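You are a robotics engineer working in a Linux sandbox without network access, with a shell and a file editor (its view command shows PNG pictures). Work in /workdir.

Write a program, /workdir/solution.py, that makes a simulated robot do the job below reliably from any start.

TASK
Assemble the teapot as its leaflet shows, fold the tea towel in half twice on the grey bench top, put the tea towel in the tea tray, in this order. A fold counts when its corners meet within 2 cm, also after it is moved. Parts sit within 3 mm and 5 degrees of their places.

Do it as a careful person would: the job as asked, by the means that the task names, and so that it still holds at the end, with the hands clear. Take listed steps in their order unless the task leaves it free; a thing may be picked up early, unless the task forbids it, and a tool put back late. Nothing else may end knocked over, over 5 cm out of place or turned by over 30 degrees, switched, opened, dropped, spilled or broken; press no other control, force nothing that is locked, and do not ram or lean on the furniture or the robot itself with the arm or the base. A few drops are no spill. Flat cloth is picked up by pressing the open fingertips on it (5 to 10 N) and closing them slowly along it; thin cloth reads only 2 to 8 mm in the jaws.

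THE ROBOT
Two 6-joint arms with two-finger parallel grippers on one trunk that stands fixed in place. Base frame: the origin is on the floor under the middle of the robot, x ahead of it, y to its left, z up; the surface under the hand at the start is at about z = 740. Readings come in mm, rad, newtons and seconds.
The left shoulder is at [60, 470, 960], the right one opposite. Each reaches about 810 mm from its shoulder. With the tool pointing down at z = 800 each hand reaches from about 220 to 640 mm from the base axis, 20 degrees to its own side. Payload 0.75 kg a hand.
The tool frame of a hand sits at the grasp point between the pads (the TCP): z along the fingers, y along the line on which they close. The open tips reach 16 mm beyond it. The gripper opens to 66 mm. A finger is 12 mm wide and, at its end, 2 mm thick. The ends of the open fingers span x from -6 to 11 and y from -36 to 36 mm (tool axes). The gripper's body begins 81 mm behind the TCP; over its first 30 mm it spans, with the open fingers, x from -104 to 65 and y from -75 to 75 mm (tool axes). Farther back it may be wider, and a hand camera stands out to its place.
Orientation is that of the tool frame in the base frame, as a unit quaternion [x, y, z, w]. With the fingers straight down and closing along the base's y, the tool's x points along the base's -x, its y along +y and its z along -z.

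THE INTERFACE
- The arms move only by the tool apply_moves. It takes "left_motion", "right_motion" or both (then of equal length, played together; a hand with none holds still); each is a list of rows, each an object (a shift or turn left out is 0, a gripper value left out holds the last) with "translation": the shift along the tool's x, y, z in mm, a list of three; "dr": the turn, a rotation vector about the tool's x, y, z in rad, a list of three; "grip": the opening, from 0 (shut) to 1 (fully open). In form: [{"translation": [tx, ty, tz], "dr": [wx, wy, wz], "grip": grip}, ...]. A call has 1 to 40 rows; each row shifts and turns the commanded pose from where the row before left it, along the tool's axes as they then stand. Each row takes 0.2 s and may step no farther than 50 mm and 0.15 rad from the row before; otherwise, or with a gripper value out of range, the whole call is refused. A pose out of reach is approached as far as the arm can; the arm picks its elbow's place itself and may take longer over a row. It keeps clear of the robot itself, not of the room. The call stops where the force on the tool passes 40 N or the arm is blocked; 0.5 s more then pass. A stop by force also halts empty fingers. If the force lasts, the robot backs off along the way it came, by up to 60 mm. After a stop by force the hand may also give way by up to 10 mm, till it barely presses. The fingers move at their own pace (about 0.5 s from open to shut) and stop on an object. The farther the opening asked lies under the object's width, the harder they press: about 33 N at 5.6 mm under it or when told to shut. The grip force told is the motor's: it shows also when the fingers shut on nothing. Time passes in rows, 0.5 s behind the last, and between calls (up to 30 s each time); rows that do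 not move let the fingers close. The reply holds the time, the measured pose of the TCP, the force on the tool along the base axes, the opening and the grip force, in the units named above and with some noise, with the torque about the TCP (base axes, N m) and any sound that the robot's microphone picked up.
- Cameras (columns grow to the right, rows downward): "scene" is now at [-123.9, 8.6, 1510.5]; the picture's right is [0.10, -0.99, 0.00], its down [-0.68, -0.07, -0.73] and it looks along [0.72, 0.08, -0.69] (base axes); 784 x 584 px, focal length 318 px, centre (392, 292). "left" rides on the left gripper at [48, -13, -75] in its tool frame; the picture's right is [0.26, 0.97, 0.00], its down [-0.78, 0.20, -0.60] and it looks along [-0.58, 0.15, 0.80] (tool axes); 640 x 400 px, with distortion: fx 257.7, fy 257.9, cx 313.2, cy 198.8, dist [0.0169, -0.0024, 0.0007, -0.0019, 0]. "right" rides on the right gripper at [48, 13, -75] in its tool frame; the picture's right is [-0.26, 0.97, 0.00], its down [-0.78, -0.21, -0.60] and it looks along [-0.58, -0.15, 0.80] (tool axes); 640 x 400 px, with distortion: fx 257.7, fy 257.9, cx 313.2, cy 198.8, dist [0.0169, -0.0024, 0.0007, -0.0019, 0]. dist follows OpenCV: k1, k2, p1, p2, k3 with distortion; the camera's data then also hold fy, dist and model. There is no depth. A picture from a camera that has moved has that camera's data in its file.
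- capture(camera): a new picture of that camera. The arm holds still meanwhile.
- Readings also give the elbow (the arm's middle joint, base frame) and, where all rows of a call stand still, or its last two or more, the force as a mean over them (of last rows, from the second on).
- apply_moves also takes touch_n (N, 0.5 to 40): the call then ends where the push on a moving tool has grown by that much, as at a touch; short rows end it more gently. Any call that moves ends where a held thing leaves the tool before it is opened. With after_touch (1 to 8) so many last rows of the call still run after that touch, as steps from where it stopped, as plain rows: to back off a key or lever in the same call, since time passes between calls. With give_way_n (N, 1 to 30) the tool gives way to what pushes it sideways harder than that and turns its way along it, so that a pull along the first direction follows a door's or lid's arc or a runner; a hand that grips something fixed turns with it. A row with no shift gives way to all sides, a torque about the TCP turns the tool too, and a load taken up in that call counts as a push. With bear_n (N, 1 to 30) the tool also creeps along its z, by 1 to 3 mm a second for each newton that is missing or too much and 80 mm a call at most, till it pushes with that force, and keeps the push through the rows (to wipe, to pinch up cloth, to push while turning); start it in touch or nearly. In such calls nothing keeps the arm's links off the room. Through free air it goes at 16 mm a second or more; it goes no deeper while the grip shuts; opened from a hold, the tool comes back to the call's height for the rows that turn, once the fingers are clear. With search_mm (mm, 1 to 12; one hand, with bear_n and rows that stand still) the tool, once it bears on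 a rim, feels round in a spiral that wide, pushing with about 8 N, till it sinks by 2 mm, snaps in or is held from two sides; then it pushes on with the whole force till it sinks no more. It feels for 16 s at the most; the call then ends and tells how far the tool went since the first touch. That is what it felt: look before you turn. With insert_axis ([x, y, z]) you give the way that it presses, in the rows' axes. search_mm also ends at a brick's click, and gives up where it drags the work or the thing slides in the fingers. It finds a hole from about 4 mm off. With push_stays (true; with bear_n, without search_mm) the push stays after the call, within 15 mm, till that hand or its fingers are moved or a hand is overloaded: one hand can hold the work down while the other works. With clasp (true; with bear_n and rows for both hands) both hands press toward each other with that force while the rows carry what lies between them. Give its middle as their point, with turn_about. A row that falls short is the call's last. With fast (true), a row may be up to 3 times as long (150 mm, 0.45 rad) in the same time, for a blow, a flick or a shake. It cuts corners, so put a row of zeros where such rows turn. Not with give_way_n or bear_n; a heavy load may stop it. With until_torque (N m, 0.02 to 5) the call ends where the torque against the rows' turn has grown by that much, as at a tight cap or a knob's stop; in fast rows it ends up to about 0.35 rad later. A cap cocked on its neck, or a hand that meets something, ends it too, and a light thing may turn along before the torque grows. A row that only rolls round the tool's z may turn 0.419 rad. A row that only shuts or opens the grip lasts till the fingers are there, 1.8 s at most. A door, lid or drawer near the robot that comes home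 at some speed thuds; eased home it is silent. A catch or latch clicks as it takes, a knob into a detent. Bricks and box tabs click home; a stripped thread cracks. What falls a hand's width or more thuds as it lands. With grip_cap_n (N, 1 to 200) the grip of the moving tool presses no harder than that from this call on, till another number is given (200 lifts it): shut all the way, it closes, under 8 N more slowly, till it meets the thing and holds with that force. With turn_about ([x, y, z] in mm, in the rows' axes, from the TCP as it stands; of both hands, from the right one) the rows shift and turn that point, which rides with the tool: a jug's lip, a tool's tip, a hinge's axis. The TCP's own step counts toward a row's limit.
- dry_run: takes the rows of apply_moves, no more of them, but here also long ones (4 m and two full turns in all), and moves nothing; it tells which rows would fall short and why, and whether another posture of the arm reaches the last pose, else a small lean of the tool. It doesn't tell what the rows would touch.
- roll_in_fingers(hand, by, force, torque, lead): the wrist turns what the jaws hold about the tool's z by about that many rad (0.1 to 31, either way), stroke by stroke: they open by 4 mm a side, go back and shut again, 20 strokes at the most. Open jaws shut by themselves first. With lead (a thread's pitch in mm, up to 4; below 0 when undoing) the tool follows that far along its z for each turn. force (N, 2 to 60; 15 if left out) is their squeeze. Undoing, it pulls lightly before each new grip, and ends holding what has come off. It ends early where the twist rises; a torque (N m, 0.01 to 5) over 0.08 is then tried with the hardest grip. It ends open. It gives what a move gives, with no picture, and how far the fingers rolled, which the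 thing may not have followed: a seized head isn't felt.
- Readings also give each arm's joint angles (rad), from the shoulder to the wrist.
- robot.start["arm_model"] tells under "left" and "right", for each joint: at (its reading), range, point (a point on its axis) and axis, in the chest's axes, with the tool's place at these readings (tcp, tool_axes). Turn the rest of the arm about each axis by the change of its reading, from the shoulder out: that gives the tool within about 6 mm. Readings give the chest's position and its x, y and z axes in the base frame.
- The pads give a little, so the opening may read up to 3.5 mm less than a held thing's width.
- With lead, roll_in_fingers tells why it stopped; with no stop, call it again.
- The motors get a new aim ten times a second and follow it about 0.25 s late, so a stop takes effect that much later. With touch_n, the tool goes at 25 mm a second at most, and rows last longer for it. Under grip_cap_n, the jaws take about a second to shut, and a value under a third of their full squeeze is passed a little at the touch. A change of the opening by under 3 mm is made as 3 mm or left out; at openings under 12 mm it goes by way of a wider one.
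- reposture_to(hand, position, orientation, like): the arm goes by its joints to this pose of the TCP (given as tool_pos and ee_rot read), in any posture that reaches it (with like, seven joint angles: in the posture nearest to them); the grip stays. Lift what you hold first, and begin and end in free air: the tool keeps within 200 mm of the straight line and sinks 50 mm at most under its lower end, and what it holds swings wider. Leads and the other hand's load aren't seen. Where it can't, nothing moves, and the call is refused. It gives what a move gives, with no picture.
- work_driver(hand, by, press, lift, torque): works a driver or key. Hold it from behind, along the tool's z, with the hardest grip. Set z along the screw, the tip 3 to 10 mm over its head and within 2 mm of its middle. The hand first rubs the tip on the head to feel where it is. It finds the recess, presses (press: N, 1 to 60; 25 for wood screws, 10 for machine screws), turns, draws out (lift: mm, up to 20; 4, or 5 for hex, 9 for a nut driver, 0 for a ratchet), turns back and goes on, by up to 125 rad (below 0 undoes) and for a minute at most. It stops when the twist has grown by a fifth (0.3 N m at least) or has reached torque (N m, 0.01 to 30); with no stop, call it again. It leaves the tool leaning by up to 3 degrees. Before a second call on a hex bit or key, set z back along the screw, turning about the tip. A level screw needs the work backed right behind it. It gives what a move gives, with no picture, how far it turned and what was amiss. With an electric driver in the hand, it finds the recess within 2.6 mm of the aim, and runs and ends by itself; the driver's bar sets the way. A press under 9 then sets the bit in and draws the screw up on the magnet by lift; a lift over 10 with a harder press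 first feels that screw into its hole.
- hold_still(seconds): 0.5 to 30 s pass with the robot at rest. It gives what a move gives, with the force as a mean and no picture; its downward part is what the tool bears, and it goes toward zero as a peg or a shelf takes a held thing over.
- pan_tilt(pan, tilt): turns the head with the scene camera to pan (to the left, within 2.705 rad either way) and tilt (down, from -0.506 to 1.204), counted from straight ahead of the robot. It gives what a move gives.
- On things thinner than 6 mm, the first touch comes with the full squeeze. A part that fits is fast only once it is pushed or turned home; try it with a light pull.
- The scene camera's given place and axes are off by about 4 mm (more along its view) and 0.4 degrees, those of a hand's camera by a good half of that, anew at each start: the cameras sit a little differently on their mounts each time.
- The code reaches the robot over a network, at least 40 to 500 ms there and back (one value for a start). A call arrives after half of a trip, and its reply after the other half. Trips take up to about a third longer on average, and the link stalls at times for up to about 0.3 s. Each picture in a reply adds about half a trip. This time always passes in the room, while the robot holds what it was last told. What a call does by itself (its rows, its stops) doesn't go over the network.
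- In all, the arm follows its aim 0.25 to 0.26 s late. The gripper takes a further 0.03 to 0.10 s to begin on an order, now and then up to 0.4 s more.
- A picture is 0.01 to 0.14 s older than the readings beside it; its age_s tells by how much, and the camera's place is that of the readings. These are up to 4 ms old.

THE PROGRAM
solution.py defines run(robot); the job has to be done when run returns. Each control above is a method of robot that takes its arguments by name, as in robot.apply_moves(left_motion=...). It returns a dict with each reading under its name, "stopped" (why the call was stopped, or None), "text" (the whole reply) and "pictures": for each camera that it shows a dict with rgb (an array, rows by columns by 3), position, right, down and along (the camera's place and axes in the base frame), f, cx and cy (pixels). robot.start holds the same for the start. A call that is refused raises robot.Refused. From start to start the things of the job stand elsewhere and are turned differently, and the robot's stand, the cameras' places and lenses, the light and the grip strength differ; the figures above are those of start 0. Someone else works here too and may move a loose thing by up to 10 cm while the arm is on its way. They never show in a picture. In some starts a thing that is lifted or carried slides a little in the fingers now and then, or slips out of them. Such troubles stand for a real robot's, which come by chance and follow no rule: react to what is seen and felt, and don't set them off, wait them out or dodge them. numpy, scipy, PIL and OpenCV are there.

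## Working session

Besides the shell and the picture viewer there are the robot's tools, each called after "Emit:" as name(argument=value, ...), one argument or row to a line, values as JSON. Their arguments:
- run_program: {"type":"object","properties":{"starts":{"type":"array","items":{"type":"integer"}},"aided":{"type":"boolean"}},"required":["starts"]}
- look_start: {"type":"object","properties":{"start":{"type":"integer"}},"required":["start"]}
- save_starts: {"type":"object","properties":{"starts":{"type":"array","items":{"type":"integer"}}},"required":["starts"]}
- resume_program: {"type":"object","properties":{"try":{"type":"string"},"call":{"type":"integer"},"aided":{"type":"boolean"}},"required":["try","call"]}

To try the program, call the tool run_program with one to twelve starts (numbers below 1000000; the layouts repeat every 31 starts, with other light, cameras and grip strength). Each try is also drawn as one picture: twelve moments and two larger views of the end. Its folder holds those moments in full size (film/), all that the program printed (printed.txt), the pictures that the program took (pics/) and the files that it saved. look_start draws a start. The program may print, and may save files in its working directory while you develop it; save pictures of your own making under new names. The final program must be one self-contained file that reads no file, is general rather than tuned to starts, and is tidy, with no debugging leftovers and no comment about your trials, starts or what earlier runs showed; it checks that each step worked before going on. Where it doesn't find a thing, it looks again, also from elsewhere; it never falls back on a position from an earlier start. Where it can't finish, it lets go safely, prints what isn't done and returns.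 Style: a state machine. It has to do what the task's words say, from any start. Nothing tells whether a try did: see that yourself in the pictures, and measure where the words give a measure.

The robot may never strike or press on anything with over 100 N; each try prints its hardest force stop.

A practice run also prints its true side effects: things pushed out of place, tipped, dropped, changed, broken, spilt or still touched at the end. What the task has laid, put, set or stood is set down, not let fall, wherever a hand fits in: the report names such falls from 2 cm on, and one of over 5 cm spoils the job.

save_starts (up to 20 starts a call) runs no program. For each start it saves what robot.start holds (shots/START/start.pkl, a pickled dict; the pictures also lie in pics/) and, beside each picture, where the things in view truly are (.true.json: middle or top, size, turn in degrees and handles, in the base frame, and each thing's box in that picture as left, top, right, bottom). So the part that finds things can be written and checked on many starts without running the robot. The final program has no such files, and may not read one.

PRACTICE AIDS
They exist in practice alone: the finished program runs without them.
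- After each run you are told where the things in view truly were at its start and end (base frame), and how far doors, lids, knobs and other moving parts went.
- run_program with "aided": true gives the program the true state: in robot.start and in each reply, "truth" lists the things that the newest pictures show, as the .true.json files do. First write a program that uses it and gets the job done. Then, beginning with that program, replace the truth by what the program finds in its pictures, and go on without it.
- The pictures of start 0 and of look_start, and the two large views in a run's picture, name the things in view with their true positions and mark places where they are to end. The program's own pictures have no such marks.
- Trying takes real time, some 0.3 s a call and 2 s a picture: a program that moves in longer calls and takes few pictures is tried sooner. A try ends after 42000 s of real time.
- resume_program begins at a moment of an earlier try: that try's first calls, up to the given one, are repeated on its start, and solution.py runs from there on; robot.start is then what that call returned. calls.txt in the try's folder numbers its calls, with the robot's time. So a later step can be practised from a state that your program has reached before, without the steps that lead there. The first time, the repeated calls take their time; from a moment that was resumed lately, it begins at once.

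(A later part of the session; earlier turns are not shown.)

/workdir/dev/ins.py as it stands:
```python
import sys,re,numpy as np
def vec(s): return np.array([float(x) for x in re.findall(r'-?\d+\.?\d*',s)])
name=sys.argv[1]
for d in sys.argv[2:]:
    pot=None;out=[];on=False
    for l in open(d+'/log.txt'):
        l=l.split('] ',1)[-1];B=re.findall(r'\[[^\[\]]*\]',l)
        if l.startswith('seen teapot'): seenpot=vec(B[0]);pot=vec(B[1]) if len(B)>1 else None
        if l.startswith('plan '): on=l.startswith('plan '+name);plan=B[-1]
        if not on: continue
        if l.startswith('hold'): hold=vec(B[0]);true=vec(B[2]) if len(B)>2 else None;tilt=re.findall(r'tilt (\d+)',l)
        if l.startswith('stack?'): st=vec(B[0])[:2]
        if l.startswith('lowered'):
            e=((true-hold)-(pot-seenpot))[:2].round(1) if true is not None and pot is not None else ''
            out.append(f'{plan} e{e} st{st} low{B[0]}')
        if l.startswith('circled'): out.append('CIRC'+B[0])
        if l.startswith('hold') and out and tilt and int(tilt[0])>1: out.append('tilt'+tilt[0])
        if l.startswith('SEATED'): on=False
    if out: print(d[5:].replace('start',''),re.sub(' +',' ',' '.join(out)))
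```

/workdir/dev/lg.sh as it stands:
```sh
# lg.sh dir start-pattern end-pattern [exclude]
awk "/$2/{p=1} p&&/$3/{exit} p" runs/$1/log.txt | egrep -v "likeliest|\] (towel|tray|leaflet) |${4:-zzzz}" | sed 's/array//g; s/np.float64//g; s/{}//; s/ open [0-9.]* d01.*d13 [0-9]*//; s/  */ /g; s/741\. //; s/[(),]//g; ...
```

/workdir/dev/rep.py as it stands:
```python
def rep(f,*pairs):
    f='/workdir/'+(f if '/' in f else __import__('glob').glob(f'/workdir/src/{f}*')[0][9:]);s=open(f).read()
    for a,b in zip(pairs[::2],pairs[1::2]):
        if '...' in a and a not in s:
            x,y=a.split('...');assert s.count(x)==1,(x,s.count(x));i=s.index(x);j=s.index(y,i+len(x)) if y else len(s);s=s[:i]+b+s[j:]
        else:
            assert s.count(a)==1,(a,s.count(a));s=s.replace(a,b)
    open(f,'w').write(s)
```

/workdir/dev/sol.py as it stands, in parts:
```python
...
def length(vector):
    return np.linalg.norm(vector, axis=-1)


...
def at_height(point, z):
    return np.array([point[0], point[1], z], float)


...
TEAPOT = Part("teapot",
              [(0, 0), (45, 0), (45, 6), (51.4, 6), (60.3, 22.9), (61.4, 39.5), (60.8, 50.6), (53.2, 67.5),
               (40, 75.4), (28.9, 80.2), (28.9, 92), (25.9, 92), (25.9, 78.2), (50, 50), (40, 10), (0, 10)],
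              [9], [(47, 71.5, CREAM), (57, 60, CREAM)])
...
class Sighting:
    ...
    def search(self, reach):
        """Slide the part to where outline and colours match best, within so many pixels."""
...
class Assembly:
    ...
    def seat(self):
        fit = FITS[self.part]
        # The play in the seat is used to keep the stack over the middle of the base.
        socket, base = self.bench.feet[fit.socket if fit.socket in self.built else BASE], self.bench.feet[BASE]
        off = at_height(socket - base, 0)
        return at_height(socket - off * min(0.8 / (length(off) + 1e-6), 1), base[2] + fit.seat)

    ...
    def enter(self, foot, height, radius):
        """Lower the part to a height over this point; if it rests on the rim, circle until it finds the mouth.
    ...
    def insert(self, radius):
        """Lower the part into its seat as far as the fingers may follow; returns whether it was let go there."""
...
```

Emit:
run_program(
  starts=[294,295,296,297,298,299,300,301,302,303,304,305],
  aided=true,
)

```text
start 294: the program ran to its end; ended at 1020 s after 500 calls; force stops 0; side effects: none; picture: runs/078_start294/film.png
truly, at the start (base frame, mm): teapot warmer base middle [439.0, 345.0, 746.0], turned -5.0 degrees; candle dish middle [554.0, -118.0, 746.0], turned 101.0 degrees; tealight middle [561.0, -231.0, 748.0], turned 138.0 degrees; warmer ring middle [544.0, 502.0, 762.0], turned -105.0 degrees; enamel teapot middle [257.0, 368.0, 786.0], turned -88.0 degrees; tea strainer middle [397.0, 517.0, 773.0], turned -123.0 degrees; teapot lid middle [634.0, -397.0, 756.0], turned -74.0 degrees; tea towel middle [385.0, 51.0, 741.0], its own corners [[236.0, -154.0, 742.0], [518.0, -156.0, 741.0], [527.0,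 247.0, 741.0], [245.0, 249.0, 744.0]], 100% lying open; grey bench top top [550.0, 50.0, 740.0], turned -90.0 degrees; tray top [341.0, -276.0, 746.0], turned -84.0 degrees; tea tray middle [341.0, -276.0, 749.0], turned -84.0 degrees
truly, at the end (base frame, mm): teapot warmer base middle [439.0, 345.0, 746.0], turned -5.0 degrees; warmer ring middle [439.0, 346.0, 768.0], turned -123.0 degrees; enamel teapot middle [440.0, 345.0, 831.0], turned 180.0 degrees; tea strainer middle [439.0, 345.0, 855.0], turned -149.0 degrees; teapot lid middle [440.0, 344.0, 897.0], turned 23.0 degrees; tea towel middle [336.0, -271.0, 750.0], its own corners [[231.0, -212.0, 749.0], [237.0, -212.0, 747.0], [239.0, -216.0, 752.0], [232.0, -217.0, 750.0]], 27% lying open; grey bench top top [550.0, 50.0, 740.0], turned -90.0 degrees; tray top [341.0, -276.0, 746.0], turned -84.0 degrees
All done.

start 295: the program ran to its end; ended at 984 s after 504 calls; force stops 0; side effects: none; picture: runs/078_start295/film.png
truly, at the start (base frame, mm): teapot warmer base middle [522.0, 301.0, 746.0], turned -57.0 degrees; candle dish middle [621.0, -113.0, 746.0], turned -37.0 degrees; tealight middle [668.0, -352.0, 748.0], turned 43.0 degrees; warmer ring middle [605.0, 514.0, 762.0], turned -173.0 degrees; enamel teapot middle [309.0, 396.0, 786.0], turned -87.0 degrees; tea strainer middle [479.0, 461.0, 773.0], turned 159.0 degrees; teapot lid middle [595.0, -461.0, 756.0], turned 149.0 degrees; tea towel middle [391.0, -21.0, 741.0], its own corners [[244.0, -226.0, 741.0], [525.0, -227.0, 741.0], [531.0, 175.0, 741.0], [250.0, 176.0, 743.0]], 100% lying open; grey bench top top [550.0, 0.0, 740.0], turned -90.0 degrees; tray top [334.0, -352.0, 746.0],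 turned -98.0 degrees; tea tray middle [334.0, -352.0, 749.0], turned -98.0 degrees
truly, at the end (base frame, mm): teapot warmer base middle [522.0, 301.0, 746.0], turned -57.0 degrees; warmer ring middle [522.0, 302.0, 768.0], turned 164.0 degrees; enamel teapot middle [522.0, 302.0, 831.0], turned 178.0 degrees; tea strainer middle [522.0, 302.0, 855.0], turned 141.0 degrees; teapot lid middle [523.0, 302.0, 897.0], turned -118.0 degrees; tea towel middle [333.0, -349.0, 750.0], its own corners [[243.0, -273.0, 749.0], [248.0, -273.0, 747.0], [248.0, -271.0, 751.0], [247.0, -268.0, 749.0]], 27% lying open; grey bench top top [550.0, 0.0, 740.0], turned -90.0 degrees; tray top [334.0, -352.0, 746.0], turned -98.0 degrees
All done.

start 296: the program ran to its end; ended at 1037 s after 504 calls; force stops 0; side effects: none; picture: runs/078_start296/film.png
truly, at the start (base frame, mm): teapot warmer base middle [611.0, 353.0, 746.0], turned 84.0 degrees; candle dish middle [737.0, -279.0, 746.0], turned -118.0 degrees; tealight middle [647.0, -98.0, 748.0], turned -150.0 degrees; warmer ring middle [574.0, 534.0, 762.0], turned -158.0 degrees; enamel teapot middle [326.0, 433.0, 786.0], turned -85.0 degrees; tea strainer middle [461.0, 518.0, 773.0], turned -95.0 degrees; teapot lid middle [647.0, -495.0, 756.0], turned -93.0 degrees; tea towel middle [435.0, 51.0, 741.0], its own corners [[286.0, -154.0, 742.0], [568.0, -156.0, 741.0], [577.0, 247.0, 741.0], [295.0, 249.0, 744.0]], 100% lying open; grey bench top top [600.0, 50.0, 740.0], turned -90.0 degrees; tray top [390.0, -284.0, 746.0], turned -84.0 degrees
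truly, at the end (base frame, mm): teapot warmer base middle [611.0, 353.0, 746.0], turned 84.0 degrees; warmer ring middle [611.0, 353.0, 768.0], turned -180.0 degrees; enamel teapot middle [611.0, 353.0, 831.0], turned -166.0 degrees; tea strainer middle [611.0, 353.0, 855.0], turned -113.0 degrees; teapot lid middle [611.0, 353.0, 897.0], turned 20.0 degrees; tea towel middle [386.0, -280.0, 750.0], its own corners [[285.0, -225.0, 749.0], [289.0, -225.0, 747.0], [287.0, -223.0, 753.0], [285.0, -220.0, 750.0]], 27% lying open; grey bench top top [600.0, 50.0, 740.0], turned -90.0 degrees; tray top [390.0, -284.0, 746.0], turned -84.0 degrees
All done.

start 297: the program ran to its end; ended at 958 s after 480 calls; force stops 0; side effects: none; picture: runs/078_start297/film.png
truly, at the start (base frame, mm): teapot warmer base middle [506.0, 309.0, 746.0], turned 39.0 degrees; candle dish middle [389.0, -526.0, 746.0], turned 17.0 degrees; tealight middle [650.0, -307.0, 748.0], turned 134.0 degrees; warmer ring middle [496.0, 531.0, 762.0], turned -19.0 degrees; enamel teapot middle [316.0, 357.0, 786.0], turned -101.0 degrees; tea strainer middle [355.0, 525.0, 773.0], turned 101.0 degrees; teapot lid middle [723.0, -214.0, 756.0], turned 25.0 degrees; tea towel middle [351.0, 12.0, 741.0], its own corners [[204.0, -194.0, 741.0], [486.0, -194.0, 741.0], [491.0, 208.0, 741.0], [210.0, 209.0, 744.0]], 100% lying open; grey bench top top [550.0, 0.0, 740.0], turned -90.0 degrees; tray top [369.0, -339.0, 746.0], turned -94.0 degrees; teapot leaflet middle [763.0, 264.0, 873.0], turned -101.0 degrees
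truly, at the end (base frame, mm): teapot warmer base middle [505.0, 309.0, 746.0], turned 39.0 degrees; warmer ring middle [505.0, 310.0, 768.0], turned -50.0 degrees; enamel teapot middle [506.0, 309.0, 831.0], turned -179.0 degrees; tea strainer middle [506.0, 309.0, 855.0], turned 70.0 degrees; teapot lid middle [505.0, 309.0, 897.0], turned 156.0 degrees; tea towel middle [376.0, -334.0, 750.0], its own corners [[288.0, -253.0, 748.0], [294.0, -253.0, 747.0], [293.0, -258.0, 752.0], [289.0, -255.0, 750.0]], 27% lying open; grey bench top top [550.0, 0.0, 740.0], turned -90.0 degrees; tray top [369.0, -339.0, 746.0], turned -94.0 degrees
All done.

start 298: the program ran to its end; ended at 1013 s after 492 calls; force stops 0; side effects: none; picture: runs/078_start298/film.png
truly, at the start (base frame, mm): teapot warmer base middle [499.0, 242.0, 746.0], turned -80.0 degrees; candle dish middle [614.0, -101.0, 746.0], turned -106.0 degrees; tealight middle [628.0, -295.0, 748.0], turned -111.0 degrees; warmer ring middle [637.0, 284.0, 762.0], turned 87.0 degrees; enamel teapot middle [319.0, 336.0, 786.0], turned -93.0 degrees; tea strainer middle [518.0, 369.0, 773.0], turned 123.0 degrees; teapot lid middle [753.0, -448.0, 756.0], turned 83.0 degrees; tea towel middle [435.0, -49.0, 741.0], its own corners [[286.0, -254.0, 742.0], [568.0, -256.0, 741.0], [577.0, 147.0, 741.0], [295.0, 149.0, 744.0]], 100% lying open; grey bench top top [600.0, -50.0, 740.0], turned -90.0 degrees; tray top [410.0, -398.0, 746.0], turned -109.0 degrees; tea tray middle [410.0, -398.0, 749.0], turned -109.0 degrees
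truly, at the end (base frame, mm): teapot warmer base middle [499.0, 242.0, 746.0], turned -80.0 degrees; warmer ring middle [500.0, 242.0, 768.0], turned 36.0 degrees; enamel teapot middle [500.0, 242.0, 831.0], turned 179.0 degrees; tea strainer middle [500.0, 242.0, 855.0], turned 165.0 degrees; teapot lid middle [500.0, 242.0, 897.0], turned 168.0 degrees; tea towel middle [412.0, -393.0, 750.0], its own corners [[346.0, -298.0, 749.0], [353.0, -299.0, 747.0], [347.0, -299.0, 755.0], [347.0, -296.0, 751.0]], 27% lying open; grey bench top top [600.0, -50.0, 740.0], turned -90.0 degrees; tray top [410.0, -398.0, 746.0], turned -109.0 degrees; tea tray middle [410.0, -398.0, 749.0], turned -109.0 degrees
hand_over: stopped in row 7 (right hand): the held thing left the tool; the commanded pose is now the measured one
All done.

start 299: the program ran to its end; ended at 1018 s after 495 calls; force stops 0; side effects: none; picture: runs/078_start299/film.png
truly, at the start (base frame, mm): teapot warmer base middle [485.0, 288.0, 746.0], turned -86.0 degrees; candle dish middle [571.0, -536.0, 746.0], turned 150.0 degrees; tealight middle [604.0, -372.0, 748.0], turned 16.0 degrees; warmer ring middle [521.0, 502.0, 762.0], turned 143.0 degrees; enamel teapot middle [333.0, 326.0, 786.0], turned -85.0 degrees; tea strainer middle [612.0, 244.0, 773.0], turned 35.0 degrees; teapot lid middle [664.0, -139.0, 756.0], turned 142.0 degrees; tea towel middle [402.0, 4.0, 741.0], its own corners [[284.0, -219.0, 742.0], [563.0, -182.0, 741.0], [514.0, 218.0, 741.0], [236.0, 180.0, 743.0]], 100% lying open; grey bench top top [600.0, 0.0, 740.0], turned -90.0 degrees; tray top [380.0, -347.0, 746.0], turned -90.0 degrees; tea tray middle [380.0, -347.0, 749.0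], turned -90.0 degrees; teapot leaflet middle [812.0, 194.0, 873.0], turned -87.0 degrees
truly, at the end (base frame, mm): teapot warmer base middle [485.0, 288.0, 746.0], turned -86.0 degrees; warmer ring middle [483.0, 288.0, 768.0], turned 118.0 degrees; enamel teapot middle [483.0, 289.0, 831.0], turned -180.0 degrees; tea strainer middle [482.0, 289.0, 855.0], turned 34.0 degrees; teapot lid middle [482.0, 289.0, 897.0], turned -153.0 degrees; tea towel middle [385.0, -346.0, 751.0], its own corners [[293.0, -275.0, 749.0], [299.0, -275.0, 747.0], [294.0, -276.0, 754.0], [291.0, -274.0, 750.0]], 27% lying open; grey bench top top [600.0, 0.0, 740.0], turned -90.0 degrees; tray top [380.0, -347.0, 746.0], turned -90.0 degrees
All done.

start 300: the program ran to its end; ended at 957 s after 463 calls; force stops 0; side effects: none; picture: runs/078_start300/film.png
truly, at the start (base frame, mm): teapot warmer base middle [476.0, 445.0, 746.0], turned -99.0 degrees; candle dish middle [668.0, -205.0, 746.0], turned 22.0 degrees; tealight middle [607.0, 69.0, 748.0], turned 16.0 degrees; warmer ring middle [620.0, 483.0, 762.0], turned -83.0 degrees; enamel teapot middle [326.0, 463.0, 786.0], turned -91.0 degrees; tea strainer middle [552.0, 617.0, 773.0], turned -90.0 degrees; teapot lid middle [630.0, -96.0, 756.0], turned 90.0 degrees; tea towel middle [398.0, 168.0, 741.0], its own corners [[251.0, -37.0, 741.0], [532.0, -38.0, 741.0], [538.0, 364.0, 741.0], [257.0, 365.0, 744.0]], 100% lying open; grey bench top top [600.0, 150.0, 740.0], turned -90.0 degrees; tray top [391.0, -238.0, 746.0], turned -76.0 degrees; tea tray middle [391.0, -238.0, 749.0], turned -76.0 degrees
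truly, at the end (base frame, mm): teapot warmer base middle [476.0, 445.0, 746.0], turned -99.0 degrees; warmer ring middle [475.0, 445.0, 768.0], turned -82.0 degrees; enamel teapot middle [474.0, 445.0, 831.0], turned 179.0 degrees; tea strainer middle [475.0, 445.0, 855.0], turned -109.0 degrees; teapot lid middle [475.0, 445.0, 897.0], turned 176.0 degrees; tea towel middle [392.0, -233.0, 750.0], its own corners [[279.0, -197.0, 749.0], [284.0, -195.0, 747.0], [289.0, -190.0, 752.0], [280.0, -193.0, 749.0]], 28% lying open; grey bench top top [600.0, 150.0, 740.0], turned -90.0 degrees; tray top [391.0, -238.0, 746.0], turned -76.0 degrees
go_to_part: the tealight is not where it was
All done.

start 301: the program ran to its end; ended at 1011 s after 494 calls; force stops 0; side effects: none; picture: runs/078_start301/film.png
truly, at the start (base frame, mm): teapot warmer base middle [526.0, 269.0, 746.0], turned -86.0 degrees; candle dish middle [667.0, -383.0, 746.0], turned -68.0 degrees; tealight middle [656.0, -231.0, 748.0], turned -42.0 degrees; warmer ring middle [554.0, 408.0, 762.0], turned -84.0 degrees; enamel teapot middle [317.0, 357.0, 786.0], turned -99.0 degrees; tea strainer middle [546.0, 564.0, 773.0], turned 48.0 degrees; teapot lid middle [736.0, -273.0, 756.0], turned -8.0 degrees; tea towel middle [363.0, -2.0, 741.0], its own corners [[222.0, -211.0, 741.0], [503.0, -204.0, 741.0], [498.0, 199.0, 741.0], [217.0, 191.0, 744.0]], 100% lying open; grey bench top top [550.0, 0.0, 740.0], turned -90.0 degrees; tray top [403.0, -397.0, 746.0], turned -78.0 degrees; tea tray middle [403.0, -397.0, 749.0], turned -78.0 degrees
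truly, at the end (base frame, mm): teapot warmer base middle [526.0, 269.0, 746.0], turned -86.0 degrees; warmer ring middle [525.0, 269.0, 768.0], turned -102.0 degrees; enamel teapot middle [525.0, 270.0, 831.0], turned 178.0 degrees; tea strainer middle [524.0, 270.0, 855.0], turned 14.0 degrees; teapot lid middle [524.0, 271.0, 897.0], turned 60.0 degrees; tea towel middle [403.0, -389.0, 750.0], its own corners [[290.0, -342.0, 749.0], [297.0, -340.0, 747.0], [302.0, -344.0, 752.0], [300.0, -340.0, 750.0]], 27% lying open; grey bench top top [550.0, 0.0, 740.0], turned -90.0 degrees; tray top [403.0, -397.0, 746.0], turned -78.0 degrees; tea tray middle [403.0, -397.0, 749.0], turned -78.0 degrees
go_to_part: the strainer is not where it was
All done.

start 302: the program ran to its end; ended at 1091 s after 489 calls; force stops 0; side effects: none; picture: runs/078_start302/film.png
truly, at the start (base frame, mm): teapot warmer base middle [424.0, 310.0, 746.0], turned -90.0 degrees; candle dish middle [582.0, -335.0, 746.0], turned 115.0 degrees; tealight middle [579.0, -70.0, 748.0], turned 147.0 degrees; warmer ring middle [584.0, 316.0, 762.0], turned -6.0 degrees; enamel teapot middle [259.0, 318.0, 786.0], turned -95.0 degrees; tea strainer middle [342.0, 544.0, 773.0], turned 53.0 degrees; teapot lid middle [635.0, -236.0, 756.0], turned -71.0 degrees; tea towel middle [356.0, 18.0, 741.0], its own corners [[211.0, -189.0, 741.0], [492.0, -186.0, 741.0], [494.0, 216.0, 741.0], [213.0, 213.0, 743.0]], 100% lying open; grey bench top top [550.0, 0.0, 740.0], turned -90.0 degrees; tray top [362.0, -394.0, 746.0], turned -91.0 degrees; tea tray middle [362.0, -394.0, 749.0], turned -91.0 degrees; teapot leaflet middle [811.0, 149.0, 873.0], turned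 -91.0 degrees
truly, at the end (base frame, mm): teapot warmer base middle [424.0, 310.0, 746.0], turned -90.0 degrees; warmer ring middle [423.0, 310.0, 768.0], turned -12.0 degrees; enamel teapot middle [423.0, 311.0, 831.0], turned -179.0 degrees; tea strainer middle [422.0, 311.0, 855.0], turned 14.0 degrees; teapot lid middle [423.0, 310.0, 897.0], turned 37.0 degrees; tea towel middle [357.0, -400.0, 750.0], its own corners [[259.0, -336.0, 749.0], [264.0, -335.0, 747.0], [256.0, -341.0, 751.0], [255.0, -340.0, 749.0]], 28% lying open; grey bench top top [550.0, 0.0, 740.0], turned -90.0 degrees; tray top [362.0, -394.0, 746.0], turned -91.0 degrees; tea tray middle [362.0, -394.0, 749.0], turned -91.0 degrees
seat_part: stopped in row 11 (left hand): the held thing left the tool; the commanded pose is now the measured one
pick_part: the lid is not in the fingers
All done.

start 303: the program ran to its end; ended at 926 s after 479 calls; force stops 0; side effects: none; picture: runs/078_start303/film.png
truly, at the start (base frame, mm): teapot warmer base middle [490.0, 394.0, 746.0], turned -93.0 degrees; candle dish middle [584.0, -283.0, 746.0], turned -173.0 degrees; tealight middle [612.0, -493.0, 748.0], turned -122.0 degrees; warmer ring middle [630.0, 374.0, 762.0], turned -87.0 degrees; enamel teapot middle [312.0, 407.0, 786.0], turned -95.0 degrees; tea strainer middle [490.0, 527.0, 773.0], turned 1.0 degrees; teapot lid middle [699.0, -323.0, 756.0], turned -145.0 degrees; tea towel middle [446.0, 35.0, 741.0], its own corners [[297.0, -169.0, 741.0], [578.0, -172.0, 741.0], [588.0, 230.0, 741.0], [307.0, 233.0, 744.0]], 100% lying open; grey bench top top [600.0, 50.0, 740.0], turned -90.0 degrees; tray top [401.0, -334.0, 746.0], turned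 -90.0 degrees
truly, at the end (base frame, mm): teapot warmer base middle [490.0, 394.0, 746.0], turned -93.0 degrees; warmer ring middle [490.0, 394.0, 768.0], turned -118.0 degrees; enamel teapot middle [490.0, 395.0, 831.0], turned -179.0 degrees; tea strainer middle [489.0, 395.0, 855.0], turned -61.0 degrees; teapot lid middle [489.0, 395.0, 897.0], turned -61.0 degrees; tea towel middle [401.0, -329.0, 750.0], its own corners [[302.0, -264.0, 749.0], [307.0, -263.0, 747.0], [307.0, -264.0, 751.0], [306.0, -262.0, 750.0]], 26% lying open; grey bench top top [600.0, 50.0, 740.0], turned -90.0 degrees; tray top [401.0, -334.0, 746.0], turned -90.0 degrees
All done.

start 304: the program ran to its end; ended at 938 s after 469 calls; force stops 0; side effects: none; picture: runs/078_start304/film.png
truly, at the start (base frame, mm): teapot warmer base middle [428.0, 413.0, 746.0], turned -87.0 degrees; candle dish middle [589.0, -254.0, 746.0], turned -119.0 degrees; tealight middle [590.0, -155.0, 748.0], turned 68.0 degrees; warmer ring middle [579.0, 463.0, 762.0], turned 78.0 degrees; enamel teapot middle [278.0, 435.0, 786.0], turned -85.0 degrees; tea strainer middle [454.0, 564.0, 773.0], turned -144.0 degrees; teapot lid middle [713.0, -420.0, 756.0], turned 56.0 degrees; tea towel middle [439.0, 104.0, 741.0], its own corners [[289.0, -99.0, 741.0], [570.0, -104.0, 741.0], [582.0, 299.0, 741.0], [301.0, 303.0, 743.0]], 100% lying open; grey bench top top [550.0, 100.0, 740.0], turned -90.0 degrees; tray top [373.0, -267.0, 746.0], turned -100.0 degrees; tea tray middle [373.0, -267.0, 749.0], turned -100.0 degrees
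truly, at the end (base frame, mm): teapot warmer base middle [428.0, 413.0, 746.0], turned -87.0 degrees; warmer ring middle [428.0, 414.0, 768.0], turned 70.0 degrees; enamel teapot middle [427.0, 414.0, 831.0], turned 179.0 degrees; tea strainer middle [427.0, 414.0, 855.0], turned -166.0 degrees; teapot lid middle [427.0, 413.0, 897.0], turned 154.0 degrees; tea towel middle [375.0, -279.0, 750.0], its own corners [[282.0, -205.0, 749.0], [286.0, -205.0, 747.0], [293.0, -204.0, 752.0], [283.0, -204.0, 750.0]], 27% lying open; grey bench top top [550.0, 100.0, 740.0], turned -90.0 degrees; tray top [373.0, -267.0, 746.0], turned -100.0 degrees
All done.

start 305: the program ran to its end; ended at 1019 s after 457 calls; force stops 0; side effects: none; picture: runs/078_start305/film.png
truly, at the start (base frame, mm): teapot warmer base middle [481.0, 402.0, 746.0], turned -90.0 degrees; candle dish middle [590.0, 186.0, 746.0], turned 130.0 degrees; tealight middle [634.0, -148.0, 748.0], turned -58.0 degrees; warmer ring middle [527.0, 613.0, 762.0], turned -81.0 degrees; enamel teapot middle [292.0, 439.0, 786.0], turned -77.0 degrees; tea strainer middle [408.0, 647.0, 773.0], turned -102.0 degrees; teapot lid middle [692.0, -271.0, 756.0], turned -96.0 degrees; tea towel middle [374.0, 108.0, 741.0], its own corners [[218.0, -91.0, 741.0], [499.0, -103.0, 741.0], [523.0, 298.0, 741.0], [242.0, 311.0, 744.0]], 100% lying open; grey bench top top [550.0, 100.0, 740.0], turned -90.0 degrees; tray top [354.0, -288.0, 746.0], turned -81.0 degrees; teapot leaflet middle [779.0, 213.0, 873.0], turned -79.0 degrees
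truly, at the end (base frame, mm): teapot warmer base middle [481.0, 402.0, 746.0], turned -90.0 degrees; warmer ring middle [481.0, 401.0, 768.0], turned -110.0 degrees; enamel teapot middle [480.0, 401.0, 831.0], turned 177.0 degrees; tea strainer middle [480.0, 401.0, 855.0], turned -134.0 degrees; teapot lid middle [481.0, 401.0, 897.0], turned -1.0 degrees; tea towel middle [349.0, -281.0, 750.0], its own corners [[239.0, -230.0, 749.0], [245.0, -230.0, 747.0], [248.0, -231.0, 752.0], [245.0, -229.0, 750.0]], 27% lying open; grey bench top top [550.0, 100.0, 740.0], turned -90.0 degrees; tray top [354.0, -288.0, 746.0], turned -81.0 degrees
All done.
```

```bash
cd /workdir && python dev/ins.py strainer runs/078* | cut -c1-150; sh dev/lg.sh 078_start299 "plan warmer ring" "look_at_towel" "STATE" | head -60
```

```text
078_294 [(8, 0), (-18, 0)] e[0.6 0.1] st[-1.4 -0.2] low[ 1.5 -0.2 0.9]
078_295 [(-2, 0), (-20, 0)] e[1. 0.2] st[-0.8 0. ] low[-0.1 -0.9 1.9]
078_296 [(7, 10), (-11, 10)] e[0.4 1.1] st[-1.1 -0. ] low[-1. 0.1 1.1]
078_297 [(11, 0), (-19, 0)] e[0.4 0.3] st[-1.1 -0.1] low[0.6 1. 0.5]
078_298 [(-72, 0), (-27, 0)] e[0.2 0.2] st[-1.1 0.1] low[ 0.3 -0.2 -0.3]
078_299 [(-56, 0), (-23, 0)] e[0. 0.4] st[-1.1 0.1] low[-0. -0.3 0.2]
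078_300 [(17, 0), (-4, 0)] e[0.9 0.1] st[-1.8 -0.1] low[ 2. -0.2 1.8]
078_301 [(10, 0), (-24, 0)] e[-0.1 0.2] st[2.1 1.2] low[ 0.8 -0.2 2.8] CIRC[-1.8 -0.2 -1.4] tilt2
078_302 [(15, 0), (-23, 0)] e[ 1.2 -0.1] st[-1.4 0. ] low[-0.1 0.1 1. ]
078_303 [(53, 0), (-10, 0)] e[-0.2 -0.2] st[-0.7 0.1] low[ 0.7 -0.7 0.4]
078_304 [(14, 0), (-8, 0)] e[0. 0.8] st[-0.9 0.2] low[-0.6 -0.2 0.5]
078_305 [(27, 0), (-9, 0)] e[1.4 0.8] st[-1.2 -0.5] low[ 0.8 -0.6 0.7]
206 plan warmer ring left None [4 0 -23 0]
209 seen warmer ring 0.74 [521 501 739] 0.06 -47.42 TRUE [521 502 762] z [740 785] tilt 0 yaw 143
221 hold warmer ring 3.50 0.34 [520 501 750] 0.59 [-2. 1.3 0.2] TRUE [521 501 773] z [750 796] tilt 1 yaw 145
223 hold warmer ring 3.50 0.54 [458 299 803] 0.06 [-0.1 -0.1 0.2] TRUE [457 298 827] z [804 849] tilt 0 yaw 118
223 stack? 0.73 0.73 [-0.3 0.2 -0. ]
225 hold warmer ring 3.50 0.55 [484 290 773] 0.32 [ 0.1 -0.1 0.2] TRUE [484 289 796] z [774 819] tilt 0 yaw 118
229 lowered [-0. -0.6 1.6] 0 [ 0.2 -0.5 -0.4]
234 seen warmer ring 0.68 [485 288 745] 0.05 -61.75 TRUE [484 287 768] z [746 791] tilt 0 yaw 118
234 SEATED warmer ring 0.68 [-0.1 -1. -0.1] 0.05 TRUE [484 287 768] z [746 791] tilt 0 yaw 118 TRUE [485 288 746] z [740 753] tilt 0 yaw -86.0
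234 plan strainer left [350 31.6 ] [-22 10 -56 10]
237 seen strainer 0.59 [613 245 740 ] 0.05 -82.76 TRUE [612 244 773] z [740 807] tilt 0 yaw 35.0
247 hold strainer 56.00 0.50 [614 244 753] 0.11 [-1. 0.1 -0. ] TRUE [614 243 787] z [753 821] tilt 0 yaw 35.0
249 hold strainer 56.00 0.60 [347 32.2 755] 0.19 [-0.1 -0.1 -0.1] TRUE [345 31.0 789] z [756 823] tilt 0 yaw 0.0
254 plan teapot left None [4 0 -90 0]
257 seen teapot 0.87 [333 326 739] 0.15 -33.39 TRUE [333 326 786] z [740 832] tilt 0 yaw -85.0
264 hold teapot 57.70 0.78 [331 328 750] 1.07 [-0.6 0.3 -0.1] TRUE [331 327 797] z [749 844] tilt 1 yaw -85.0
266 hold teapot 57.70 0.80 [484 441 810] 0.34 [-0. 0.1 -0. ] TRUE [484 441 856] z [810 903] tilt 0 yaw -179
266 stack? 0.59 1.00 [-0.7 0.5 -0. ]
268 hold teapot 57.70 0.82 [485 288 811] 0.41 [-0. 0. 0.] TRUE [484 287 858] z [810 905] tilt 1 yaw -180
270 lowered [0.5 0.1 2.3] 0 [ 1. -0.9 -1.1]
271 circled [-0.9 0.1 0.1] [ 2.1 -1.5 -3.4]
276 seen teapot 0.83 [484 290 785 ] 0.06 -84.93 TRUE [483 289 831] z [785 877] tilt 0 yaw -180
276 SEATED teapot 0.83 [-1.1 0.8 -0. ] 0.06 TRUE [483 289 831] z [785 877] tilt 0 yaw -180 TRUE [483 288 768] z [746 791] tilt 0 yaw 118
276 plan strainer left None [-56 0 -23 0]
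279 seen strainer 0.66 [349 30.9 ] 0.01 -96.46 TRUE [346 29.0 774] z [741 808] tilt 0 yaw 0.0
288 hold strainer 56.00 0.60 [350 29. 754] 0.24 [ 0. 0.1 -0. ] TRUE [347 28.0 788] z [755 822] tilt 0 yaw 0.0
290 hold strainer 56.00 0.63 [455 301 927] 0.65 [ 0.1 0. -0. ] TRUE [455 300 960] z [927 994] tilt 0 yaw 34.0
290 stack? 0.76 1.00 [-1.1 0.1 -0. ]
292 hold strainer 56.00 0.55 [483 290 897] 0.51 [ 0.1 0. -0. ] TRUE [482 290 931] z [897 964] tilt 0 yaw 34.0
298 lowered [-0. -0.3 0.2] 48 [0.7 0.2 0.4]
299 hold strainer 56.00 0.62 [483 289 870] 0.46 [-0. 0. -0.1] TRUE [482 289 903] z [869 937] tilt 1 yaw 34.0
306 seen strainer 0.60 [482 289 822 ] 0.01 -69.54 TRUE [482 289 855] z [822 889] tilt 0 yaw 34.0
306 SEATED strainer 0.60 [-1. -0.3 0. ] 0.01 TRUE [482 289 855] z [822 889] tilt 0 yaw 34.0 TRUE [483 289 831] z [785 877] tilt 0 yaw -180
306 plan lid right [350 31.6 ] [29 30 60 30]
310 seen lid 0.90 [ 663 -138 740] 0.04 -177 TRUE [664 -139 756] z [740 772] tilt 0 yaw 142
321 hold lid 16.80 0.68 [ 664 -138 754] 0.40 [-0.4 -0.1 0.1] TRUE [665 -139 770] z [754 786] tilt 0 yaw 142
323 hold lid 16.80 0.74 [349 34.9 757] 0.24 [ 0. 0. -0.1] TRUE [350 35.0 774] z [758 790] tilt 0 yaw 173
328 plan lid left None [-56 0 -23 0]
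332 seen lid 0.92 [354 33.9 741] 0.03 -79.89 TRUE [351 33.0 757] z [741 773] tilt 0 yaw 173
339 hold lid 16.80 0.78 [353 34.5 754 ] 0.08 [ 0.8 0. -0.2] TRUE [350 33.0 770] z [753 786] tilt 0 yaw 173
341 hold lid 16.80 0.66 [456 302 940] 0.21 [ 0.2 -0.1 -0.1] TRUE [456 302 956] z [940 972] tilt 0 yaw -153
341 stack? 0.80 1.00 [-0.2 -0.4 -0. ]
343 hold lid 16.80 0.79 [485 287 909] 0.13 [-0.1 0.1 -0. ] TRUE [484 287 925] z [909 941] tilt 0 yaw -153
346 lowered [-0.4 0.6 0.9] 0 [-0.1 -0.4 1.4]
347 close 99 obst 5.89 []
351 seen lid 0.80 [482 290 881] 0.01 -123 TRUE [482 289 897] z [881 913] tilt 0 yaw -153
351 SEATED lid 0.80 [-0.7 0.5 0.1] 0.01 TRUE [482 289 897] z [881 913] tilt 0 yaw -153 TRUE [482 289 855] z [822 889] tilt 0 yaw 34.0
```

```bash
cd /workdir && cat dev/ev.py | head -40; sed -n 1,110p dev/dbg.py
```

```text
import sys,re,os,numpy as np
# events in the assembly
n=0;cnt={}
for d in sys.argv[1:]:
    if not os.path.exists(d+'/log.txt'): continue
    st=part='';L=open(d+'/log.txt').read().split('\n');lk=''
    for l in L:
        if 'STATE' in l: st=l.split()[-1]
        if 'likeliest' in l: lk=l.split('likeliest')[1]
        m=re.search(r'\] plan (\D+?) (left|right)',l)
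        if m: part=m[1].split()[-1]
        if ' off ' in l and st=='pick_part': print(d[5:],part,l[:80])
        m=re.search(r'\] hold (\D+?) (\S+) (\S+) \[.*?\] (\S+) \[(.*?)\] TRUE.*tilt (\d+)',l)
        if m:
            ch=np.array(m[5].split(),float)
            if float(m[4])>2.5 or int(m[6])>2 or np.linalg.norm(ch)>3: print(d[5:],l.split()[0],st,part,'merit',m[3],'tilt',m[4],'true',m[6],ch,lk[:22],max(eval(lk)) if lk else '')
        for k in('lowered','circled'):
            if f'] {k} ' in l: cnt[part,k]=cnt.get((part,k),0)+1
print(sorted(cnt.items()))
import pickle, time
np.set_printoptions(precision=1, suppress=True, linewidth=220)
_LOG = []
_ST = {"t": 0.0, "n": 0, "truth": {}, "dump": []}


def dbg(*a):
    line = f"[{_ST['n']} {_ST['t']:.0f}] " + " ".join(f"{x:.2f}" if isinstance(x, (float, np.floating)) else str(x) for x in a)
    with open("log.txt", "a") as f:
        f.write(line + "\n")


def dbg_reply(r, rows, options):
    x = [l for l in r["text"].split("\n") if not l.startswith(("t:", "left_", "right_", "chest", "head")) and "joints allow" not in l and "as much as was asked" not in l]
    if x:
        dbg("TEXT", x)


def truth(name):
    return _ST["truth"].get(name)


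def dbg_true(name):
    name = name if isinstance(name, str) else name.name.split()[-1]
    t = truth(name)
    if t is None:
        return ""
    if "own_corners" in t:
        c = np.array(t["own_corners"])
        d = lambda i, j: round(float(np.linalg.norm(c[i] - c[j])))
        return f"TRUE {c.astype(int).tolist()} top {t['top_z']} sides {length(np.array(t['corners']) - np.roll(t['corners'], 1, 0)).astype(int)} open {t['lies_open']} d01 {d(0,1)} d23 {d(2,3)} d03 {d(0,3)} d12 {d(1,2)} d02 {d(0,2)} d13 {d(1,3)} " + str({k: v for k, v in t.items() if k not in ('name', 'corners', 'own_corners', 'top_z', 'lies_open', 'centre')})
    return f"TRUE {t.get('centre', t.get('top'))} z {t.get('foot_top_z')} tilt {t.get('tilt')} yaw {t.get('yaw')}"


class Spy:
    def __init__(self, robot):
        self._r = robot
        self.start = robot.start
        self.Refused = robot.Refused
        self._note(robot.start)

    def _note(self, r):
        if r.get("t") is not None:
            _ST["t"] = r["t"]
        for t in r.get("truth") or []:
            _ST["truth"][t["name"].split()[-1] if t["name"] != "tea tray" else "teatray"] = t

    def __getattr__(self, name):
        def call(**k):
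            r = getattr(self._r, name)(**k)
            _ST["n"] += 1
            self._note(r)
            return r
        return call


def dbg_view(pic, arm):
    import sys
    with open("views.pkl", "ab") as f:
        pickle.dump(dict(n=_ST["n"], tag=sys._getframe(2).f_code.co_name, pic=pic, side=arm.side, q=arm.joints, w=arm.opening, offset=arm.offset, shoulder=arm.shoulder, stand=arm.stand, mount=arm.mount, truth=dict(_ST["truth"])), f)
    return View(pic, arm)


def dbg_state(w):
    b = w.bench
    s = dict(arms=[dict(vars(a)) for a in w.arms], scene=w.scene_error, feet={p.name: f for p, f in b.feet.items()}, rest={k: v for k, v in vars(b).items() if k not in ("feet", "fallen")})
    pickle.dump(s, open(f"state{_ST['n']}.pkl", "wb"))


def dbg_restore(w):
    import base64
    S = pickle.loads(base64.b64decode(STATES))
    s = min(S, key=lambda s: sum(length(a.joints - d["joints"]) for a, d in zip(w.arms, s["arms"])) + abs(s.get("t", _ST["t"]) - _ST["t"]) / 100)
    for a, d in zip(w.arms, s["arms"]):
        vars(a).update({k: d[k] for k in ("offset", "shoulder", "stand", "mount", "slack") if k in d})
    if "scene" in s:
        w.scene_error = s["scene"]
        w.bench.feet = {p: s["feet"][p.name] for p in PARTS}
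        vars(w.bench).update(s["rest"])
    return s


def dbg_job(j, state):
    w = j.worker; b = w.bench
    if state.__name__ in ("survey", "check_part", "hand_over", "seat_part", "pick_part", "next_part"): return
    s = dict(arms=[dict(vars(a)) for a in w.arms], scene=w.scene_error, feet={p.name: f for p, f in b.feet.items()}, rest={k: v for k, v in vars(b).items() if k not in ("feet", "fallen")},
             state=state.__name__, built=len(j.assembly.built), towel=j.towel and tuple(j.towel), goal=j.goal and tuple(j.goal), to_do=j.to_do, t=_ST["t"])
    pickle.dump(s, open(f"state{_ST['n']}.pkl", "wb"))


def dbg_run(robot):
    j = Job(Spy(robot))
    if robot.start["t"] > 5:
        s = dbg_restore(j.worker); j.assembly.built = PARTS[:s.get("built", 7)]; j.to_do = s.get("to_do", j.to_do[1:])
        j.towel, j.goal = [s.get(k) and Cloth(*s[k]) for k in ("towel", "goal")]
        j.on_failure = j.let_go_of_towel if len(j.assembly.built) == 7 else j.look_for_parts
        j.survey = getattr(j, globals().get("BEGIN") or s.get("state", "look_at_towel"))
    if globals().get("END"):
        r = j.reached
        def reached(n):
            r(n)
            if n <= END: raise KeyboardInterrupt
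        j.reached = reached
    try:
        j.run()
    except KeyboardInterrupt:
        pass


def dbg_corner(merit, best, cloth, along, across):
```

```bash
cd /workdir && cat > dev/off.py <<'E'
import sys,re,numpy as np
np.set_printoptions(precision=1,suppress=True,linewidth=200)
N=['candle dish','tealight','warmer ring','teapot','strainer','lid'];A=[];B=[];M=[]
for d in sys.argv[1:]:
    T={};S={};m={}
    for l in open(d+'/log.txt'):
        k=re.search(r'SEATED (\D+?) \S+ \[(.*?)\].*?TRUE (\[.*?\]).*TRUE (\[.*?\])',l)
        if k: T[k[1]]=np.array(eval(k[3]))[:2];S[k[1]]=np.array(eval(k[4]))[:2];m[k[1]]=np.array(k[2].split(),float)[:2]
    if len(T)<6: continue
    a=np.array([T[n]-S['candle dish' if i<2 else 'warmer ring'] for i,n in enumerate(N)])
    if np.abs(a).max()>8: continue
    A.append(a);B.append([T[n]-S[n] for n in N]);M.append([m[n] for n in N])
    if np.linalg.norm(a,axis=1).max()>2.5: print(d,a.ravel())
A,B,M=map(np.array,(A,B,M));print(len(A))
for i,n in enumerate(N): print(n.ljust(12),'base',A[:,i].mean(0),A[:,i].std(0),np.linalg.norm(A[:,i],axis=1).max().round(1),'socket',B[:,i].mean(0),B[:,i].std(0),np.linalg.norm(B[:,i],axis=1).max().round(1),'seen',M[:,i].mean(0),M[:,i].std(0))
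E
python dev/off.py runs/06[4-9]* runs/07[0-7]*; python dev/off.py runs/078*
```

```text
runs/076_start277 [ 0.  1.  1.  1. -1.  0. -2.  2. -1.  1. -1.  1.]
35
candle dish  base [-0.1  0.1] [0.7 0.5] 1.4 socket [-0.1  0.1] [0.7 0.5] 1.4 seen [-0.3 -0.1] [0.6 0.5]
tealight     base [-0.3  0.1] [0.8 0.7] 2.0 socket [-0.1  0. ] [0.5 0.5] 1.4 seen [0. 0.] [0.6 0.6]
warmer ring  base [-0.3  0.2] [0.9 0.6] 2.0 socket [-0.3  0.2] [0.9 0.6] 2.0 seen [-0.1 -0.1] [0.8 0.6]
teapot       base [-0.5  0.3] [0.8 0.9] 2.8 socket [-0.2  0.1] [0.7 0.8] 2.0 seen [0.  0.1] [0.7 0.9]
strainer     base [-0.3  0.4] [0.9 0.8] 2.2 socket [-0.2  0.2] [0.5 0.6] 1.4 seen [-0.1 -0.2] [0.6 0.6]
lid          base [-0.1  0.5] [1.  0.8] 2.2 socket [0.1 0.1] [0.8 0.6] 1.4 seen [0.2 0.3] [0.7 0.6]
runs/078_start299 [ 0.  0.  0.  0. -1. -1. -2.  1. -3.  1. -3.  1.]
runs/078_start301 [-1.  1. -1.  1. -1.  0.  0.  0. -1.  1. -2.  2.]
12
candle dish  base [-0.2  0.2] [0.6 0.6] 1.4 socket [-0.2  0.2] [0.6 0.6] 1.4 seen [-0.3  0.1] [0.4 0.3]
tealight     base [-0.2  0.3] [0.7 0.7] 2.2 socket [0.2 0.1] [0.6 0.6] 1.4 seen [0.1 0.1] [0.5 0.6]
warmer ring  base [0.  0.1] [0.7 0.8] 1.4 socket [0.  0.1] [0.7 0.8] 1.4 seen [ 0.2 -0.2] [0.6 0.8]
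teapot       base [-0.7  0.4] [0.8 0.6] 2.2 socket [-0.2  0.2] [0.7 0.6] 1.4 seen [0.  0.2] [0.7 0.5]
strainer     base [-0.9  0.6] [1.  0.8] 3.2 socket [-0.4  0.1] [0.5 0.5] 1.0 seen [-0.  -0.1] [0.6 0.3]
lid          base [-0.6  0.2] [1.2 0.8] 3.2 socket [ 0.2 -0.2] [0.6 0.6] 1.4 seen [-0.   0.1] [0.8 0.6]
```

```bash
cd /workdir && python - <<'E'
import sys;sys.path.insert(0,'dev')
from rep import rep
rep('75','''                    elif fit.socket is TEAPOT:
                        self.bench.feet[TEAPOT] = at_height(seen.foot, self.bench.feet[TEAPOT][2])
''','''                    self.mouth = at_height(seen.foot, self.seat[2])
''',
'''        self.goal = None            # where it is to stand, unless that is its seat
''','''        self.goal = None            # where it is to stand, unless that is its seat
        self.mouth = None           # the middle of its seat, as seen in one picture with the part
''',
'self.enter(at_height(self.bench.feet[TEAPOT], self.seat[2]), fit.depth - 7, radius)','self.enter(self.mouth, fit.depth - 7, radius)',
'min(0.8 / (length(off) + 1e-6), 1)','min(1.1 / (length(off) + 1e-6), 1)')
E
sh dev/lg.sh 078_start301 "plan strainer" "plan lid" "STATE" | head -30; sh dev/lg.sh 078_start302 "left the tool" "look_at_towel" "STATE" | head -50
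```

```text
252 plan strainer left None [11 0 -24 0]
255 seen strainer 0.03 [565 553 740 ] 0.01 -121 TRUE [616 571 773] z [740 807] tilt 0 yaw 49.0
255 FAILED the strainer is not where it was 
258 around lid 0.68 [ 734 -271 740 ] 0.00 -20.84 TRUE [736 -273 756] z [740 772] tilt 0 yaw -8.0
258 around teapot 0.69 [522 267 785 ] 0.00 20.20 TRUE [526 269 831] z [785 877] tilt 0 yaw 178
258 around strainer 0.66 [614 568 740 ] 0.00 -135 TRUE [616 571 773] z [740 807] tilt 0 yaw 49.0
258 plan strainer left None [10 0 -24 0]
261 seen strainer 0.53 [615 570 740 ] 0.02 -128 TRUE [616 571 773] z [740 807] tilt 0 yaw 49.0
272 hold strainer 56.60 0.47 [614 570 751] 0.21 [-0.5 0.3 -0.2] TRUE [615 572 785] z [751 819] tilt 0 yaw 49.0
274 hold strainer 56.60 0.60 [495 277 928] 0.04 [ 0.2 -0.2 -0.1] TRUE [496 278 962] z [928 996] tilt 0 yaw 16.0
274 stack? 0.73 0.95 [ 2.1 1.2 -0. ]
276 hold strainer 56.60 0.61 [523 269 898] 0.03 [ 0.2 -0.1 -0.1] TRUE [523 270 931] z [898 965] tilt 0 yaw 15.0
281 lowered [ 0.8 -0.2 2.8] 48 [0.5 0. 1.6]
282 circled [-1.8 -0.2 -1.4] [ 3.2 -0.8 -0.1]
283 hold strainer 56.60 0.58 [522 268 860] 0.34 [ 0. -0.2 8. ] TRUE [524 269 901] z [866 937] tilt 2 yaw 15.0
290 seen strainer 0.62 [525 268 822] 0.03 -170 TRUE [525 270 855] z [822 889] tilt 0 yaw 15.0
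290 SEATED strainer 0.62 [ 1. -0.2 0.1] 0.03 TRUE [525 270 855] z [822 889] tilt 0 yaw 15.0 TRUE [526 270 831] z [785 877] tilt 0 yaw 178
131 TEXT ['stopped in row 11 left hand: the held thing left the tool; the commanded pose is now the measured one']
131 FAILED stopped in row 11 left hand: the held thing left the tool; the commanded pose is now the measured one 
134 around candle dish 0.65 [353 142 740 ] 0.00 157 TRUE [354 141 747] z [741 754] tilt 0 yaw -174
134 around tealight 0.75 [579 -69.4 740 ] 0.00 148 TRUE [579 -70.0 748] z [740 756] tilt 0 yaw 147
134 around warmer ring 0.69 [583 317 740 ] 0.00 -21.64 TRUE [584 316 762] z [740 785] tilt 0 yaw -6.0
134 around teapot 0.68 [258 321 740 ] 0.00 -126 TRUE [259 318 786] z [740 832] tilt 0 yaw -95.0
134 around lid 0.70 [ 635 -236 740 ] 0.00 4.38 TRUE [635 -236 756] z [740 772] tilt 0 yaw -71.0
134 around warmer base 0.66 [423 312 740 ] 0.00 12.07 TRUE [424 310 746] z [740 753] tilt 0 yaw -90.0
134 around strainer 0.71 [342 548 740 ] 0.00 -123 TRUE [342 544 773] z [740 807] tilt 0 yaw 53.0
134 plan candle dish left None [-48 0 -23 0]
137 seen candle dish 0.86 [352 142 740] 0.01 -125 TRUE [354 141 747] z [741 754] tilt 0 yaw -174
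145 hold candle dish 46.80 0.70 [351 141 753 ] 0.15 [-0.3 0.1 0.2] TRUE [354 141 760] z [753 766] tilt 0 yaw -175
147 hold candle dish 46.80 0.71 [394 323 801] 0.15 [0. 0. 0.] TRUE [396 322 808] z [801 814] tilt 0 yaw -150
147 stack? 0.83 0.66 [-0.3 -1. -0. ]
149 hold candle dish 46.80 0.68 [422 311 772] 0.06 [-0. 0. 0.] TRUE [423 310 779] z [772 785] tilt 0 yaw -150
154 lowered [ 1. -1.6 1.9] 3.89 [-1.6 1. 0.8]
159 seen candle dish 0.83 [423 311 746] 0.05 164 TRUE [424 309 753] z [746 759] tilt 0 yaw -150
159 SEATED candle dish 0.83 [ 0.2 -0.7 0.1] 0.05 TRUE [424 309 753] z [746 759] tilt 0 yaw -150 TRUE [424 310 746] z [740 753] tilt 0 yaw -90.0
159 plan tealight right [320 13.8 ] [38 20 62 20]
163 seen tealight 0.74 [577 -69.7 740 ] 0.03 -63.22 TRUE [579 -70.0 748] z [740 756] tilt 0 yaw 147
172 hold tealight 36.20 0.59 [575 -70.3 751] 0.65 [-0.5 -0.5 -0. ] TRUE [576 -71.0 760] z [752 768] tilt 1 yaw 147
174 hold tealight 36.20 0.65 [319 14.9 761 ] 0.48 [-0. 0.1 -0. ] TRUE [320 13.0 770] z [762 778] tilt 0 yaw 171
179 plan tealight left None [-60 0 -24 0]
183 seen tealight 0.84 [317 11.9 740] 0.04 -58.82 TRUE [321 10.0 749] z [741 757] tilt 0 yaw 171
190 hold tealight 36.00 0.59 [317 13. 752] 0.43 [-0.3 0.3 0.3] TRUE [321 12.0 761] z [752 769] tilt 0 yaw 171
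192 hold tealight 36.00 0.89 [396 322 809] 0.32 [ 0.1 -0.2 -0. ] TRUE [396 321 817] z [809 825] tilt 0 yaw -152
192 stack? 0.77 0.66 [ 0.3 -0.1 -0. ]
194 hold tealight 36.00 0.84 [424 311 779] 0.25 [ 0. 0. -0.1] TRUE [425 310 787] z [779 796] tilt 1 yaw -152
196 lowered [-0.7 -0. 0.5] 6.80 [-2.6 0.1 3.9]
201 seen tealight 0.86 [423 310 750] 0.06 163 TRUE [425 309 758] z [750 766] tilt 0 yaw -153
201 SEATED tealight 0.86 [ 0.9 -1.1 0.1] 0.06 TRUE [425 309 758] z [750 766] tilt 0 yaw -153 TRUE [424 309 752] z [746 759] tilt 0 yaw -149
201 plan warmer ring left None [-16 0 -24 0]
204 seen warmer ring 0.72 [582 318 739] 0.06 -80.19 TRUE [584 316 762] z [740 785] tilt 0 yaw -6.0
213 hold warmer ring 2.50 0.38 [584 320 749] 0.40 [-1.6 1.5 0.2] TRUE [586 319 772] z [749 795] tilt 0 yaw -4.0
215 hold warmer ring 2.50 0.51 [395 322 802] 0.25 [-0.3 0.1 0.2] TRUE [396 320 825] z [803 848] tilt 0 yaw -12.0
215 stack? 0.73 0.70 [ 0.5 0.3 -0. ]
217 hold warmer ring 2.50 0.57 [423 313 773] 0.34 [ 0.1 -0.1 0.1] TRUE [424 312 796] z [773 819] tilt 0 yaw -12.0
219 lowered [1. 0.1 3.7] 0 [-2.6 1.1 7.7]
220 circled [ 1.5 -0.2 3.2] [-0.8 1.5 11.7]
221 off {'left': [-2.7 0.7 -6.9]}
223 hold warmer ring 2.50 0.53 [395 322 798] 0.26 [ 0.4 -0.3 4.9] TRUE [396 320 822] z [799 844] tilt 0 yaw -12.0
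223 stack? 0.70 0.74 [ 0.1 -0.2 -0. ]
225 hold warmer ring 2.50 0.56 [423 312 773] 0.26 [ 0. 0. -0.2] TRUE [424 311 797] z [774 820] tilt 0 yaw -12.0
228 lowered [-0.5 0.1 -0.3] 0 [ 0.6 -0.3 1.2]
233 seen warmer ring 0.65 [422 312 745] 0.01 -64.49 TRUE [424 310 768] z [746 791] tilt 0 yaw -12.0
233 SEATED warmer ring 0.65 [ 0.4 -0.3 -0.1] 0.01 TRUE [424 310 768] z [746 791] tilt 0 yaw -12.0 TRUE [424 310 746] z [740 753] tilt 0 yaw -90.0
233 plan teapot left None [-6 0 -90 0]
236 seen teapot 0.81 [258 320 740] 0.10 -59.70 TRUE [259 318 786] z [740 832] tilt 0 yaw -95.0
243 hold teapot 57.80 0.67 [256 323 753] 0.55 [-0.2 0.4 0. ] TRUE [257 321 799] z [752 846] tilt 0 yaw -95.0
245 hold teapot 57.80 0.67 [420 462 810] 0.21 [-0.1 0. -0.1] TRUE [421 459 856] z [809 902] tilt 1 yaw -179
```

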